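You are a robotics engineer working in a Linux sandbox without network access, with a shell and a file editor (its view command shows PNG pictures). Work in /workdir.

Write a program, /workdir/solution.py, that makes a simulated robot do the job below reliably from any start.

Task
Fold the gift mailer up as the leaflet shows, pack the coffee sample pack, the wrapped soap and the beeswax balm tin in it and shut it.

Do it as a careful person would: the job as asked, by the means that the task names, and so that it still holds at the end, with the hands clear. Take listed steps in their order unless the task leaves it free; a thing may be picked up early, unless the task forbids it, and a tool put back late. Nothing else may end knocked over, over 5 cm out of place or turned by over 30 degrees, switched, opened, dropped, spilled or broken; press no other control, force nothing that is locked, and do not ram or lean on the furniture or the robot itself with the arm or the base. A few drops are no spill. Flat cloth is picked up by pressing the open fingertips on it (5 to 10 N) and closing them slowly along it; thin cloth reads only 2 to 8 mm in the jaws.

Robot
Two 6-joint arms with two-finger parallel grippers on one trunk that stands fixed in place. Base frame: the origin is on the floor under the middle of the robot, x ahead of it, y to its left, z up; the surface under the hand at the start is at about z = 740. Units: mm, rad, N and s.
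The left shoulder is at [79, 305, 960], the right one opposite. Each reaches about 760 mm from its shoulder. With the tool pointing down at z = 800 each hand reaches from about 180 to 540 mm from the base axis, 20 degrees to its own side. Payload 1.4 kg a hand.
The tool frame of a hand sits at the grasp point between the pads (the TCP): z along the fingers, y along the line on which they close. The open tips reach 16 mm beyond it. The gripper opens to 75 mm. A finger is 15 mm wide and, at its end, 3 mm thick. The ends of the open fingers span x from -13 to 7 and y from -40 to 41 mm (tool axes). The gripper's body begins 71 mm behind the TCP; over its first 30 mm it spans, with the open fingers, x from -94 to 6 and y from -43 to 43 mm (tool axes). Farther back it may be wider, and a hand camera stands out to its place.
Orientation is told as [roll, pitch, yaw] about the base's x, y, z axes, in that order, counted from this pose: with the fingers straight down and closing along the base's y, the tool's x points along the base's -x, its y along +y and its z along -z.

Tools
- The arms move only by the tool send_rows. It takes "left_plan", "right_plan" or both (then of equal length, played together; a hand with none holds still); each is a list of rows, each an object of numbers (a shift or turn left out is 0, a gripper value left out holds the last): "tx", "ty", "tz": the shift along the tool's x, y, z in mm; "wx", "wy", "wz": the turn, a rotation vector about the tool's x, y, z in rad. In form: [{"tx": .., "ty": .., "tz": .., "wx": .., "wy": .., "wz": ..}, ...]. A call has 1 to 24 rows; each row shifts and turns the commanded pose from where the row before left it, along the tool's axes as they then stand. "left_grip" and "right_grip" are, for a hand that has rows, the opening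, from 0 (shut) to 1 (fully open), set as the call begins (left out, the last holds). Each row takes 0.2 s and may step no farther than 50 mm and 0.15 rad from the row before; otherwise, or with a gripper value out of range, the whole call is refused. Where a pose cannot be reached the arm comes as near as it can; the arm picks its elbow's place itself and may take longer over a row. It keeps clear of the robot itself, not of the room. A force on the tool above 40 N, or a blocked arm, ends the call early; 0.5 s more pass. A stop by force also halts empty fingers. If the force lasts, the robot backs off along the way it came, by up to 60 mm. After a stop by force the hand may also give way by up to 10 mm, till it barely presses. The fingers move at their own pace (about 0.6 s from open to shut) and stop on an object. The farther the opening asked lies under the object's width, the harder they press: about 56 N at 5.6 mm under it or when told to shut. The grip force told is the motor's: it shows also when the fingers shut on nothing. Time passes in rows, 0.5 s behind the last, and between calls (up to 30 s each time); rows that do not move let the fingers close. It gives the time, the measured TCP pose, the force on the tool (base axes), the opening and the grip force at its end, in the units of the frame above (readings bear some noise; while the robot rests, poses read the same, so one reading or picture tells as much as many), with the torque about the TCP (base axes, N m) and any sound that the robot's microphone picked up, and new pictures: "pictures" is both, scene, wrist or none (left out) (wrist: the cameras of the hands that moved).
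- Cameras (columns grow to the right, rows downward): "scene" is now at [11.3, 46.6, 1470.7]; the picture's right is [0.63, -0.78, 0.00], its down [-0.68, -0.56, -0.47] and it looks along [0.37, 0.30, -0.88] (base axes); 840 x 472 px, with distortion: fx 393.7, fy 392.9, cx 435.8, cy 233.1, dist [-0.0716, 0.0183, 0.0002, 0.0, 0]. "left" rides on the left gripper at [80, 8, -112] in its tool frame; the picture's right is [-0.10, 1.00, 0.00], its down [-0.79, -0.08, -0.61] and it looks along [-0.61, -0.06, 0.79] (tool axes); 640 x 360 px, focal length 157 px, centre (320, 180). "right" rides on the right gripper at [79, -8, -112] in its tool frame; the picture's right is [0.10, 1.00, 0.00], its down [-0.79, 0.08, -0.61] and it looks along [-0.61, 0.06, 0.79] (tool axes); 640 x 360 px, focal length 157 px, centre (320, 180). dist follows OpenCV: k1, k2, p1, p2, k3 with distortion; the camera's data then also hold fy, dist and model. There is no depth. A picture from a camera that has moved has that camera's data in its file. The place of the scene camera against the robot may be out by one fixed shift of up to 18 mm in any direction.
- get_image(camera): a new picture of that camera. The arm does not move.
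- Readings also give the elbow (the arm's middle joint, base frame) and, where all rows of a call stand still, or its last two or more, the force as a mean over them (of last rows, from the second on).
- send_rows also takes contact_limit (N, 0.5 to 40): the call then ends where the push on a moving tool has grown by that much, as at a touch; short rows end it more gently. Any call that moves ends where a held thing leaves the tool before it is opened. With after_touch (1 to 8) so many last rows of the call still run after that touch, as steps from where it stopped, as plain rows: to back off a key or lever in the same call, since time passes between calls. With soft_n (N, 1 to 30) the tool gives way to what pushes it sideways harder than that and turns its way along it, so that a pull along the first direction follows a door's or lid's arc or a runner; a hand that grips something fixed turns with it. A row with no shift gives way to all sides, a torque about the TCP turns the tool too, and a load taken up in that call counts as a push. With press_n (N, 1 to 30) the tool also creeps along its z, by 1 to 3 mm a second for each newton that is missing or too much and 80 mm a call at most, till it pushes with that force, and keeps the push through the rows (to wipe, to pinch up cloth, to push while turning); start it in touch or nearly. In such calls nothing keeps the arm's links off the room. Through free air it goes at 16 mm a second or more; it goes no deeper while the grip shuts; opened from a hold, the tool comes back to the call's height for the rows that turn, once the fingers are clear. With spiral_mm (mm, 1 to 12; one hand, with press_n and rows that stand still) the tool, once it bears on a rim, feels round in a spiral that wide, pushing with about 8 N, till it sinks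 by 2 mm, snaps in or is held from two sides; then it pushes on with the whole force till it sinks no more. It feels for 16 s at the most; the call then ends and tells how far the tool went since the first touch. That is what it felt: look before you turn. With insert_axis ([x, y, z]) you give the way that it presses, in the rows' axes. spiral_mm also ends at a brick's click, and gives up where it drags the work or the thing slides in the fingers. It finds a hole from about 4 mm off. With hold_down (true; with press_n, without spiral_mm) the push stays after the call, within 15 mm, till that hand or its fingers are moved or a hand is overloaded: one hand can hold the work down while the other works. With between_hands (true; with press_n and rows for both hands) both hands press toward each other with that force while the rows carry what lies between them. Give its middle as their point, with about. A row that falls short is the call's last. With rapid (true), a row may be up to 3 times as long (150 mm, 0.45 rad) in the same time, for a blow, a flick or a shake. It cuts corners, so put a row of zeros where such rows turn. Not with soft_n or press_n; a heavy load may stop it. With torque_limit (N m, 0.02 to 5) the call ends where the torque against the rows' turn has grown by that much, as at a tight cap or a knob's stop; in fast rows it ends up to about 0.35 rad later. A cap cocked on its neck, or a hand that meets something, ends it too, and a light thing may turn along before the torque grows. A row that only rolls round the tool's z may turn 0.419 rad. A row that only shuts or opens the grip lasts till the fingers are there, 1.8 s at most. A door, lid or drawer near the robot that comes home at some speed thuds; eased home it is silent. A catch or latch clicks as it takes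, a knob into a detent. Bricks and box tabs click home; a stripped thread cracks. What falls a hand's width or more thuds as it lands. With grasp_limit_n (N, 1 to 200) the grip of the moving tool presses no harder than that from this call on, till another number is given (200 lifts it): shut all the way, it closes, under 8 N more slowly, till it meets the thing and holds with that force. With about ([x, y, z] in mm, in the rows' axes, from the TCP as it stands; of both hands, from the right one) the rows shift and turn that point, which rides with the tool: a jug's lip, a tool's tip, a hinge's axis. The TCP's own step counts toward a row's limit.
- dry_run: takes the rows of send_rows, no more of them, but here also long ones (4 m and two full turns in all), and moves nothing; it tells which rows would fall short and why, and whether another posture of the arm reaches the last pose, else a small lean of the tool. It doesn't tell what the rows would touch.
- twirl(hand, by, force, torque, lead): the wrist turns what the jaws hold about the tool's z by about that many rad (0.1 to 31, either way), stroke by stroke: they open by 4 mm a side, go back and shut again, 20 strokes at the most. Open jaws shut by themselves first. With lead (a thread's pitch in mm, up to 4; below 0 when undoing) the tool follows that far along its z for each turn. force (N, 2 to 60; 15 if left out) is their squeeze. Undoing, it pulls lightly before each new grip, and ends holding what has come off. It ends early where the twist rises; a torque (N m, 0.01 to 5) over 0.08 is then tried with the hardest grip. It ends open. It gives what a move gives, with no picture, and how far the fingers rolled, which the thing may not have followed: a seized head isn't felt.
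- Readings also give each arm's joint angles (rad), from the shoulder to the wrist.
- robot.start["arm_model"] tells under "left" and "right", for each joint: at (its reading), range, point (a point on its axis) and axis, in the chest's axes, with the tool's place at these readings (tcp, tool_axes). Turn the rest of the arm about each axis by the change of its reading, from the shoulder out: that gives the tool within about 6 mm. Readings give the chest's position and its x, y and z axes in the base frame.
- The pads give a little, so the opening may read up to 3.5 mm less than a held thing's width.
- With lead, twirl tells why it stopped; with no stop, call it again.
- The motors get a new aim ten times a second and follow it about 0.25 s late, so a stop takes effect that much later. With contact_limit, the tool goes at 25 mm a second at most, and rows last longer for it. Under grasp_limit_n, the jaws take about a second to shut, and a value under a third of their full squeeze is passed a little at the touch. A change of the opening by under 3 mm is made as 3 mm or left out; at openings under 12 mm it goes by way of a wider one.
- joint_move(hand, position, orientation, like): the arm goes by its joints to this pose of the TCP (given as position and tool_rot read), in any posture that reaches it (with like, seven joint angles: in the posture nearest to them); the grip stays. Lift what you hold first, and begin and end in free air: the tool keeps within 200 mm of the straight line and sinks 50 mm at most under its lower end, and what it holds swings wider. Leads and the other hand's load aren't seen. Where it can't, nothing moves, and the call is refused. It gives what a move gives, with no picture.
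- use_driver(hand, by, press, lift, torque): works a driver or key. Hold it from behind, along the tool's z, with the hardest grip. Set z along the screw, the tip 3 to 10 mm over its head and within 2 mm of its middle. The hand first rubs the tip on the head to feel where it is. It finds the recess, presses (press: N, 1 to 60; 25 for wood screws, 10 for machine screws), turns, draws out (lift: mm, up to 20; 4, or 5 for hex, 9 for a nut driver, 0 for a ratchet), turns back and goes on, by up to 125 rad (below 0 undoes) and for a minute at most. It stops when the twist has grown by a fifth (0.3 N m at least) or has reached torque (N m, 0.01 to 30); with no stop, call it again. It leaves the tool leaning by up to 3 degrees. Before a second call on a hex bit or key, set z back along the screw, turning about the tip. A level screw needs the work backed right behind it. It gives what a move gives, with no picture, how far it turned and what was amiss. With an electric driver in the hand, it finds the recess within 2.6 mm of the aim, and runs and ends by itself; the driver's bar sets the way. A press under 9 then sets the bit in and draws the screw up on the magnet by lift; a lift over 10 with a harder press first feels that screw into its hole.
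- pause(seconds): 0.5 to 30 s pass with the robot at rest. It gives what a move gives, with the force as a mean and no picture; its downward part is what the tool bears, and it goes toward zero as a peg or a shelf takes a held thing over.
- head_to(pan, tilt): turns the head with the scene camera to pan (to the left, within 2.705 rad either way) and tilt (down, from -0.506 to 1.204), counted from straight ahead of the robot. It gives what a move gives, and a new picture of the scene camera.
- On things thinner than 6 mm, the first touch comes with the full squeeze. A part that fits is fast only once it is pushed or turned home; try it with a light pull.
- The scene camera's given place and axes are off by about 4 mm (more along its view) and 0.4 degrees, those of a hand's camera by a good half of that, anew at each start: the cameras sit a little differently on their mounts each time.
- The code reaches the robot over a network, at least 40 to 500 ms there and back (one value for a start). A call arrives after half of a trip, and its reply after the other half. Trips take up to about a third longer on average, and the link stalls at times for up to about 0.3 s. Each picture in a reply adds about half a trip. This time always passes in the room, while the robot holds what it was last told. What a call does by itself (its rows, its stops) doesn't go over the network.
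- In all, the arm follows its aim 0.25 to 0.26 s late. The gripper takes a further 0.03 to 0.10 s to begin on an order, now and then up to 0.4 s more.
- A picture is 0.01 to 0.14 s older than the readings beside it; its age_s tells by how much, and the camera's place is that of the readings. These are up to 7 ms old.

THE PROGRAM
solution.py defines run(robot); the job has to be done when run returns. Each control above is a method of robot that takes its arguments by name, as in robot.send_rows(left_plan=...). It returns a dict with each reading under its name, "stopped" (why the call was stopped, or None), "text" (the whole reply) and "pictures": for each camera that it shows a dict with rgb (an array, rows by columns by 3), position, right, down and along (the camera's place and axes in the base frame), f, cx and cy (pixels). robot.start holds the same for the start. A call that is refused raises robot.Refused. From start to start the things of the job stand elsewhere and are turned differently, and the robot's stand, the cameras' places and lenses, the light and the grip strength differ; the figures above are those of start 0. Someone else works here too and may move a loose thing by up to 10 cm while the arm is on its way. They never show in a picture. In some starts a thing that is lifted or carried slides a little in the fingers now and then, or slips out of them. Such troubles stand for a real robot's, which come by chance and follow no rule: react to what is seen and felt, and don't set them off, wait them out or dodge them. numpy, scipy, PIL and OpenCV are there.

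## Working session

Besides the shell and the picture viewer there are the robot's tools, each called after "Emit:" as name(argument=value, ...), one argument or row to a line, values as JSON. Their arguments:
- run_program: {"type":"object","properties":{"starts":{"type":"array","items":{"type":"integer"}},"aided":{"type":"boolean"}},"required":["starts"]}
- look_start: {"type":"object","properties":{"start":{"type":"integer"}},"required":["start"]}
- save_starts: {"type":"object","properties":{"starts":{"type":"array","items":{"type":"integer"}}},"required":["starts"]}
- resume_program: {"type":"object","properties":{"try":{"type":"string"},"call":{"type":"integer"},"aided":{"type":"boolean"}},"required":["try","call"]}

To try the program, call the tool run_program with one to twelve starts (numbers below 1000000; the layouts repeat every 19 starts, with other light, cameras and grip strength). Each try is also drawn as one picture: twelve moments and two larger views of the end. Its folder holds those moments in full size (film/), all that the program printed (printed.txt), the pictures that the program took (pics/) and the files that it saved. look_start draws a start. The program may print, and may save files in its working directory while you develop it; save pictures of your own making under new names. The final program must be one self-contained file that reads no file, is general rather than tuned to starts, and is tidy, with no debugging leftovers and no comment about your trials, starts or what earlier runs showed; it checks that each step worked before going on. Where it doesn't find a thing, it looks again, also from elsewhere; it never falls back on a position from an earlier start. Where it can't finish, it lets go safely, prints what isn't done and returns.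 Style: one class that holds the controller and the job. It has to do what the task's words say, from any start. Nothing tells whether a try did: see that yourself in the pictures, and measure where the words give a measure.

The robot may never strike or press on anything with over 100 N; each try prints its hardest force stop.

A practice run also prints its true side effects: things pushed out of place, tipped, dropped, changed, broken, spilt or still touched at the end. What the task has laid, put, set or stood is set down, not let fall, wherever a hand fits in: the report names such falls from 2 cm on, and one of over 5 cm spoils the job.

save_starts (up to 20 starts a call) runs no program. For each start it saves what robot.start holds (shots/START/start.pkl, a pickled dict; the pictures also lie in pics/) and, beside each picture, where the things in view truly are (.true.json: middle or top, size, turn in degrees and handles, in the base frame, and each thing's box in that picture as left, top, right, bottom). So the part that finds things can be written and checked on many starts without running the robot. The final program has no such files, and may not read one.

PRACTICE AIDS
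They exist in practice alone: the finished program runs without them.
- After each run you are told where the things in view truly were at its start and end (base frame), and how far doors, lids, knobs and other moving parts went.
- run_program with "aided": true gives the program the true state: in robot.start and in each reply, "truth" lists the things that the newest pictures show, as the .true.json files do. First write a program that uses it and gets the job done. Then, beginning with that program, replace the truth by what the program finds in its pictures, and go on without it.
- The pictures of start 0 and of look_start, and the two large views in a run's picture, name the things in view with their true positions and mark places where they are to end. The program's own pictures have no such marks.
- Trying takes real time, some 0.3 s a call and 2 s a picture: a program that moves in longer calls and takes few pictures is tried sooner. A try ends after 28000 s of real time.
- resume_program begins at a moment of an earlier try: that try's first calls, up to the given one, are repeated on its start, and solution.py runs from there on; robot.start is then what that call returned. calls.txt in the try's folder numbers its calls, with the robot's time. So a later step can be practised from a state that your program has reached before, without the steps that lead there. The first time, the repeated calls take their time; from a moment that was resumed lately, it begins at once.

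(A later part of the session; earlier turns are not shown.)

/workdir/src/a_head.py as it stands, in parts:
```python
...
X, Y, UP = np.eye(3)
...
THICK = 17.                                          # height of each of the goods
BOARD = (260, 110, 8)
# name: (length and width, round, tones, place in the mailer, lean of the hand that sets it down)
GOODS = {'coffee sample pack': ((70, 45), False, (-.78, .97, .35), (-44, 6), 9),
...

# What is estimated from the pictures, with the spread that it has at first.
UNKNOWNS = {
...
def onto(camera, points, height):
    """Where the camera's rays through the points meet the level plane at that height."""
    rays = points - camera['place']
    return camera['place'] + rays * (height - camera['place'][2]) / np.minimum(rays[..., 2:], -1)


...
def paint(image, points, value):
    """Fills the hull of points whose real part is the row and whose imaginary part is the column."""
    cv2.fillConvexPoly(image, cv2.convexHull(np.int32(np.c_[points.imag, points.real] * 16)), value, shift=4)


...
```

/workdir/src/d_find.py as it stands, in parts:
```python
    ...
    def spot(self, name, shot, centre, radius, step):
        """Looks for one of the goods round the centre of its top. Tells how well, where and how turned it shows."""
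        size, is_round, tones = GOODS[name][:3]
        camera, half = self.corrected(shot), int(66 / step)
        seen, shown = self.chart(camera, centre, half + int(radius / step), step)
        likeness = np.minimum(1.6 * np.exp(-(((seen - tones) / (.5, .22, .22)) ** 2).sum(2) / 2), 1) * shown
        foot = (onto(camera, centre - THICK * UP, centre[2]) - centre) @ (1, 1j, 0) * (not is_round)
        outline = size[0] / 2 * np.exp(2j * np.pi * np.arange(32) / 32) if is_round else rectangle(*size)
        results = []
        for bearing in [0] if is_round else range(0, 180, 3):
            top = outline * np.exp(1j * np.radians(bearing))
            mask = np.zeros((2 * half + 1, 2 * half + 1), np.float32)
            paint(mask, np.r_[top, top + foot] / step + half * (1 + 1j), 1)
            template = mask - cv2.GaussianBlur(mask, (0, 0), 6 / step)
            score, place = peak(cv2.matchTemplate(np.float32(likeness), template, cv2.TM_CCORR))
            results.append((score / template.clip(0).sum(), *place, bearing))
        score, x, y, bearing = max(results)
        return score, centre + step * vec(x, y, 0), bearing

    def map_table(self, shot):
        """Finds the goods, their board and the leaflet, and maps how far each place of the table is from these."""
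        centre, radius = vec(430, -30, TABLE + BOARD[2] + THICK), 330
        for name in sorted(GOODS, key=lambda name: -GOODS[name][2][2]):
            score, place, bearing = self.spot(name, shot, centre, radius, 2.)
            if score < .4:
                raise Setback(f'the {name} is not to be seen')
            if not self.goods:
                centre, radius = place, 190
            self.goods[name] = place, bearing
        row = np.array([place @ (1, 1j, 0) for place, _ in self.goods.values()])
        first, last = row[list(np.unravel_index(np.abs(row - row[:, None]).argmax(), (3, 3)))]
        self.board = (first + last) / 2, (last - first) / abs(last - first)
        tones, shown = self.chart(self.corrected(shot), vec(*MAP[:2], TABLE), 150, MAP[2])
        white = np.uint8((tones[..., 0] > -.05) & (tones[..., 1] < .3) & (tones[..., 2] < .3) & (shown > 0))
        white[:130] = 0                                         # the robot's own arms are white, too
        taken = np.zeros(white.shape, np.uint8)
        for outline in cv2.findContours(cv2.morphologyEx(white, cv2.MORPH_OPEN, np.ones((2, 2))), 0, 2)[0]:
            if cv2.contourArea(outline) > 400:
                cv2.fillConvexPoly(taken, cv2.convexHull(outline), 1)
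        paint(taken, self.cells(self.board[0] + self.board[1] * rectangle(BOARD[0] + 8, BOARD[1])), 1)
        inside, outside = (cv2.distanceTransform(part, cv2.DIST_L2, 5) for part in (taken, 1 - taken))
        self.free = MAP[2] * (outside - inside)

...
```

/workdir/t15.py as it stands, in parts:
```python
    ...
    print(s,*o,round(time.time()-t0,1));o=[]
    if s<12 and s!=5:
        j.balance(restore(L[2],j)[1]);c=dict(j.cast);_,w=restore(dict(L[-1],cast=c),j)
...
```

View /workdir/v/a.png

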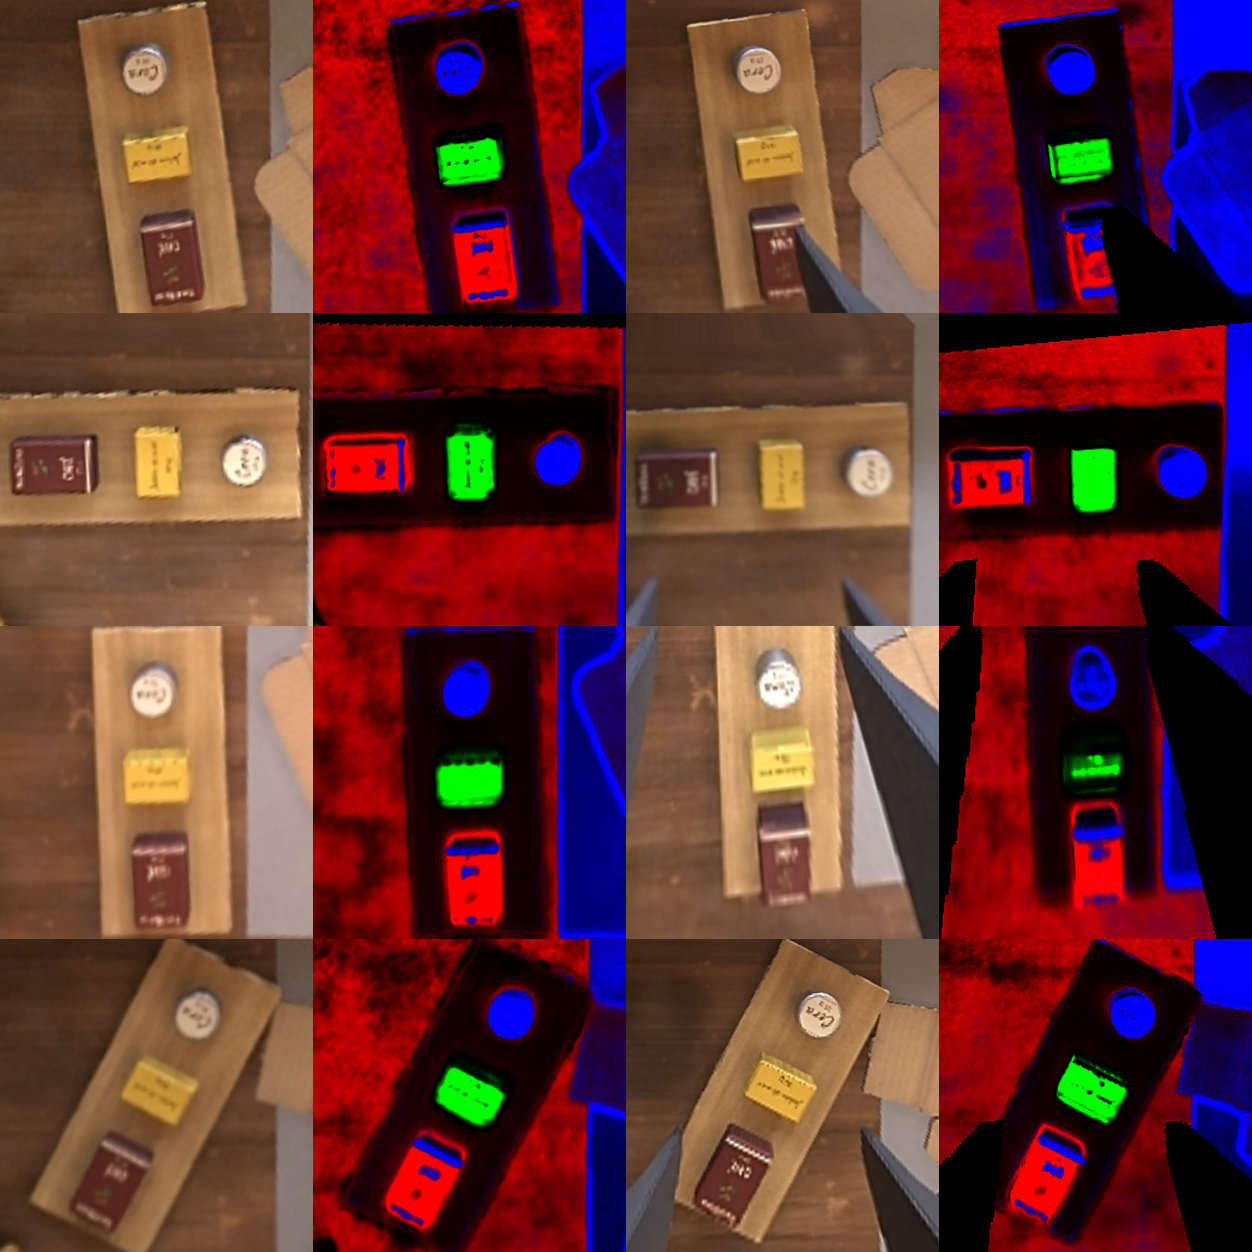

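```bash
cd /workdir && python - <<'EOF'
p='/workdir/src/a_head.py';s=open(p).read()
a=s.index('# name: (length and width, round');b=s.index('# What is estimated from')
s=s[:a]+'''# name: (length and width, weights and bias that take its tones to 1 and others to 0, place in the mailer)
GOODS = {'coffee sample pack': ((70, 45), (-.9, 2.5, -3.75, .1), (-44, 6)),
         'wrapped soap': ((54, 36), (0, -2.5, 5, -2.4), (49, 8)),
         'beeswax balm tin': ((40, 40), (0, -3.5, -3.5, 4), (4, -2))}

'''+s[b:]
open(p,'w').write(s)
p='/workdir/src/d_find.py';s=open(p).read()
s=s.replace('''        size, is_round, tones = GOODS[name][:3]
''','''        size, weights, _ = GOODS[name]
        is_round = size[0] == size[1]
''')
s=s.replace('''        likeness = np.minimum(1.6 * np.exp(-(((seen - tones) / (.5, .22, .22)) ** 2).sum(2) / 2), 1) * shown
        foot = (onto(camera, centre - THICK * UP, centre[2]) - centre) @ (1, 1j, 0) * (not is_round)
''','''        likeness = np.float32(np.clip(seen @ weights[:3] + weights[3], 0, 1) * shown)
        likeness = cv2.morphologyEx(likeness, cv2.MORPH_CLOSE, np.ones((int(5 / step) * 2 + 1,) * 2))
        foot = (onto(camera, centre - THICK * UP, centre[2]) - centre) @ (1, 1j, 0)
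''').replace('np.float32(likeness), template','likeness, template').replace("-GOODS[name][2][2]","-GOODS[name][1][2]")
s=s.replace('''        foot = (onto(camera, centre - THICK * UP, centre[2]) - centre) @ (1, 1j, 0)
''','''        foot = (onto(camera, centre - THICK * UP, centre[2]) - centre) @ (1, 1j, 0)
''')
open(p,'w').write(s)
EOF
sed -i 's/if s<12 and s!=5/if s<12 and s not in(0,5,10,11)/' t15.py; python t15.py
```

```text
0 wrap 0.75 [ 3.78 -1.94] 0 bees 0.57 [-0.22  1.06] 0 coff 0.64 [ 1.78 -0.94] 0 0.1
1 wrap 0.64 [ 4.69 -0.08] -2 bees 0.52 [ 4.69 -2.08] 0 coff 0.63 [2.69 0.92] -5 0.1
    wrist coff 0.36 [ 5.69 -5.08] 1 wrap 0.55 [ 2.69 -8.08] 4 bees 0.62 [ -0.31 -10.08] 0
2 wrap 0.70 [-1.21 -1.57] 2 bees 0.57 [-5.21 -0.57] 0 coff 0.46 [-0.21 -6.57] -1 0.1
    wrist coff 0.36 [  0.79 -13.57] -1 wrap 0.71 [-2.21 -8.57] -1 bees 0.67 [-6.21 -7.57] 0
3 wrap 0.74 [ 3.6 -0.4] 1 bees 0.45 [ 7.6 -0.4] 0 coff 0.48 [2.6 0.6] -8 0.1
    wrist coff 0.40 [-2.4 -5.4] 1 wrap 0.54 [ -2.4 -11.4] 1 bees 0.47 [-8.4 -4.4] 0
4 wrap 0.75 [-2.2  -0.07] -2 bees 0.46 [-4.2   2.93] 0 coff 0.68 [-3.2  -1.07] -2 0.1
    wrist coff 0.57 [ 6.8  -2.07] 1 wrap 0.78 [8.8  0.93] 1 bees 0.56 [ 4.8  -0.07] 0
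5 the beeswax balm tin is not to be seen ['wrap 0.62 [ 2.3  -0.78] 3', 'bees 0.36 [-0.7  -6.78] 0']
6 wrap 0.70 [ 0.43 -0.57] 4 bees 0.45 [5.43 0.43] 0 coff 0.54 [-0.57 -1.57] -2 0.1
    wrist coff 0.42 [-7.57 -0.57] 4 wrap 0.61 [-7.57  0.43] 4 bees 0.53 [-8.57  0.43] 0
7 wrap 0.68 [-1.32 -0.39] 4 bees 0.45 [-3.32  1.61] 0 coff 0.51 [-2.32 -3.39] 4 0.1
    wrist coff 0.34 [ 4.68 -9.39] 13 wrap 0.61 [ 3.68 -5.39] 1 bees 0.25 [ 4.68 -1.39] 0
8 wrap 0.66 [ 2.54 -2.18] 4 bees 0.55 [-1.46 -3.18] 0 coff 0.52 [ 4.54 -3.18] -2 0.1
    wrist coff 0.42 [-3.46 -1.18] 1 wrap 0.59 [-6.46 -3.18] 4 bees 0.58 [-6.46 -6.18] 0
9 wrap 0.71 [2.49 0.85] 0 bees 0.46 [-2.51  3.85] 0 coff 0.59 [-0.51 -1.15] 0 0.1
    wrist coff 0.42 [ 0.49 -3.15] 9 wrap 0.66 [ 0.49 -0.15] 0 bees 0.52 [-2.51 -4.15] 0
10 wrap 0.64 [ 0.83 -0.13] -1 bees 0.60 [-2.17  1.87] 0 coff 0.45 [ 3.83 -1.13] -7 0.1
11 wrap 0.70 [-1.61 -0.17] 1 bees 0.44 [-5.61  2.83] 0 coff 0.43 [2.39 2.83] -5 0.1
12 wrap 0.66 [2.64 2.75] -1 bees 0.50 [-1.36  0.75] 0 coff 0.45 [1.64 0.75] -7 0.1
13 the beeswax balm tin is not to be seen ['wrap 0.49 [ 3.84 -1.99] -1', 'bees 0.32 [-31.16 148.01] 0']
14 the coffee sample pack is not to be seen ['wrap 0.56 [ 3.31 -3.18] 0', 'bees 0.53 [ 4.31 -5.18] 0', 'coff 0.28 [-210.69  116.82] 30']
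15 the wrapped soap is not to be seen ['wrap 0.15 [-3.7  51.23] -7']
16 the coffee sample pack is not to be seen ['wrap 0.54 [ 2.83 -0.82] -4', 'bees 0.69 [-2.17  1.18] 0', 'coff 0.36 [-158.17 -103.82] -4']
17 wrap 0.71 [1.66 0.88] -3 bees 0.59 [-0.34  1.88] 0 coff 0.47 [-0.34  5.88] 0 0.1
18 the wrapped soap is not to be seen ['wrap 0.29 [ 176.28 -283.58] 13']
```

```bash
cd /workdir && python - <<'EOF'
p='/workdir/src/d_find.py';s=open(p).read()
s=s.replace('''            template = mask - cv2.GaussianBlur(mask, (0, 0), 6 / step)
''','''            mask = cv2.GaussianBlur(mask, (0, 0), 2 / step)
            template = mask - cv2.GaussianBlur(mask, (0, 0), 11 / step)
''').replace("score / template.clip(0).sum()","score / (template * mask).sum()").replace("int(66 / step)","int(72 / step)")
s=s.replace("paint(mask, np.r_[top, top + foot] / step","paint(mask, .96 * np.r_[top, top + foot] / step")
open(p,'w').write(s)
EOF
python t15.py | cut -c1-110 | head -24
```

```text
0 wrap 1.03 [ 3.78 -1.94] 0 bees 0.94 [ 1.78 -0.94] 0 coff 0.98 [ 1.78 -0.94] 3 0.1
1 wrap 0.99 [ 4.69 -0.08] -2 bees 0.94 [ 2.69 -0.08] 0 coff 1.00 [2.69 0.92] 1 0.1
    wrist coff 0.53 [ 2.69 -8.08] 1 wrap 0.93 [ 3.69 -9.08] 4 bees 1.00 [ 1.69 -9.08] 0
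2 wrap 0.99 [0.79 0.43] 2 bees 0.98 [-3.21 -0.57] 0 coff 0.85 [-2.21 -2.57] -1 0.1
    wrist coff 0.65 [ -3.21 -10.57] -1 wrap 1.01 [-1.21 -8.57] -1 bees 1.03 [-5.21 -7.57] 0
3 wrap 1.01 [3.6 1.6] 1 bees 0.87 [ 3.6 -0.4] 0 coff 0.89 [0.6 0.6] 1 0.1
    wrist coff 0.72 [-6.4 -3.4] 1 wrap 0.87 [-4.4 -7.4] 4 bees 0.88 [-5.4 -2.4] 0
4 wrap 1.00 [-2.2  -0.07] -2 bees 0.87 [-2.2  -1.07] 0 coff 0.98 [-5.2   0.93] 1 0.1
    wrist coff 0.90 [ 5.8  -2.07] -2 wrap 1.04 [8.8  0.93] 1 bees 0.90 [6.8  1.93] 0
5 wrap 0.92 [0.3  1.22] 6 bees 0.72 [ 1.3  -0.78] 0 coff 0.88 [-0.7  -2.78] 0 0.1
6 wrap 0.98 [ 0.43 -0.57] -2 bees 0.88 [ 1.43 -1.57] 0 coff 0.90 [-0.57 -1.57] 1 0.1
    wrist coff 0.75 [-9.57 -0.57] 4 wrap 0.96 [-7.57  0.43] 1 bees 0.93 [-5.57  1.43] 0
7 wrap 0.98 [-1.32 -0.39] -2 bees 0.86 [-1.32 -0.39] 0 coff 0.88 [-2.32 -1.39] 1 0.1
    wrist coff 0.64 [ 1.68 -9.39] 7 wrap 0.98 [ 2.68 -6.39] 1 bees 0.37 [ 3.68 -4.39] 0
8 wrap 0.96 [ 0.54 -0.18] -2 bees 0.95 [-1.46 -1.18] 0 coff 0.89 [-1.46 -1.18] -2 0.1
    wrist coff 0.79 [-7.46 -4.18] 1 wrap 0.95 [-6.46 -4.18] 4 bees 0.94 [-5.46 -4.18] 0
9 wrap 1.01 [0.49 0.85] -3 bees 0.84 [ 1.49 -0.15] 0 coff 0.94 [-2.51  0.85] 0 0.1
    wrist coff 0.79 [-1.51 -2.15] 3 wrap 1.02 [-0.51 -1.15] 0 bees 0.91 [-0.51 -1.15] 0
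10 wrap 0.94 [ 0.83 -0.13] 2 bees 0.99 [-0.17 -0.13] 0 coff 0.84 [-0.17 -1.13] -1 0.1
11 wrap 0.96 [-3.61 -0.17] -2 bees 0.84 [-3.61 -1.17] 0 coff 0.83 [-3.61 -1.17] -2 0.1
12 wrap 0.97 [2.64 2.75] 2 bees 0.93 [2.64 0.75] 0 coff 0.83 [-0.36  0.75] -1 0.1
13 wrap 0.71 [ 3.84 -1.99] 2 bees 0.54 [100.84 132.01] 0 coff 0.91 [-1.16  0.01] 2 0.1
14 the coffee sample pack is not to be seen ['wrap 0.89 [ 3.31 -1.18] -3', 'bees 0.94 [ 2.31 -3.18] 0', 'coff 
15 the wrapped soap is not to be seen ['wrap 0.24 [ 182.3  -160.77] 14']
```

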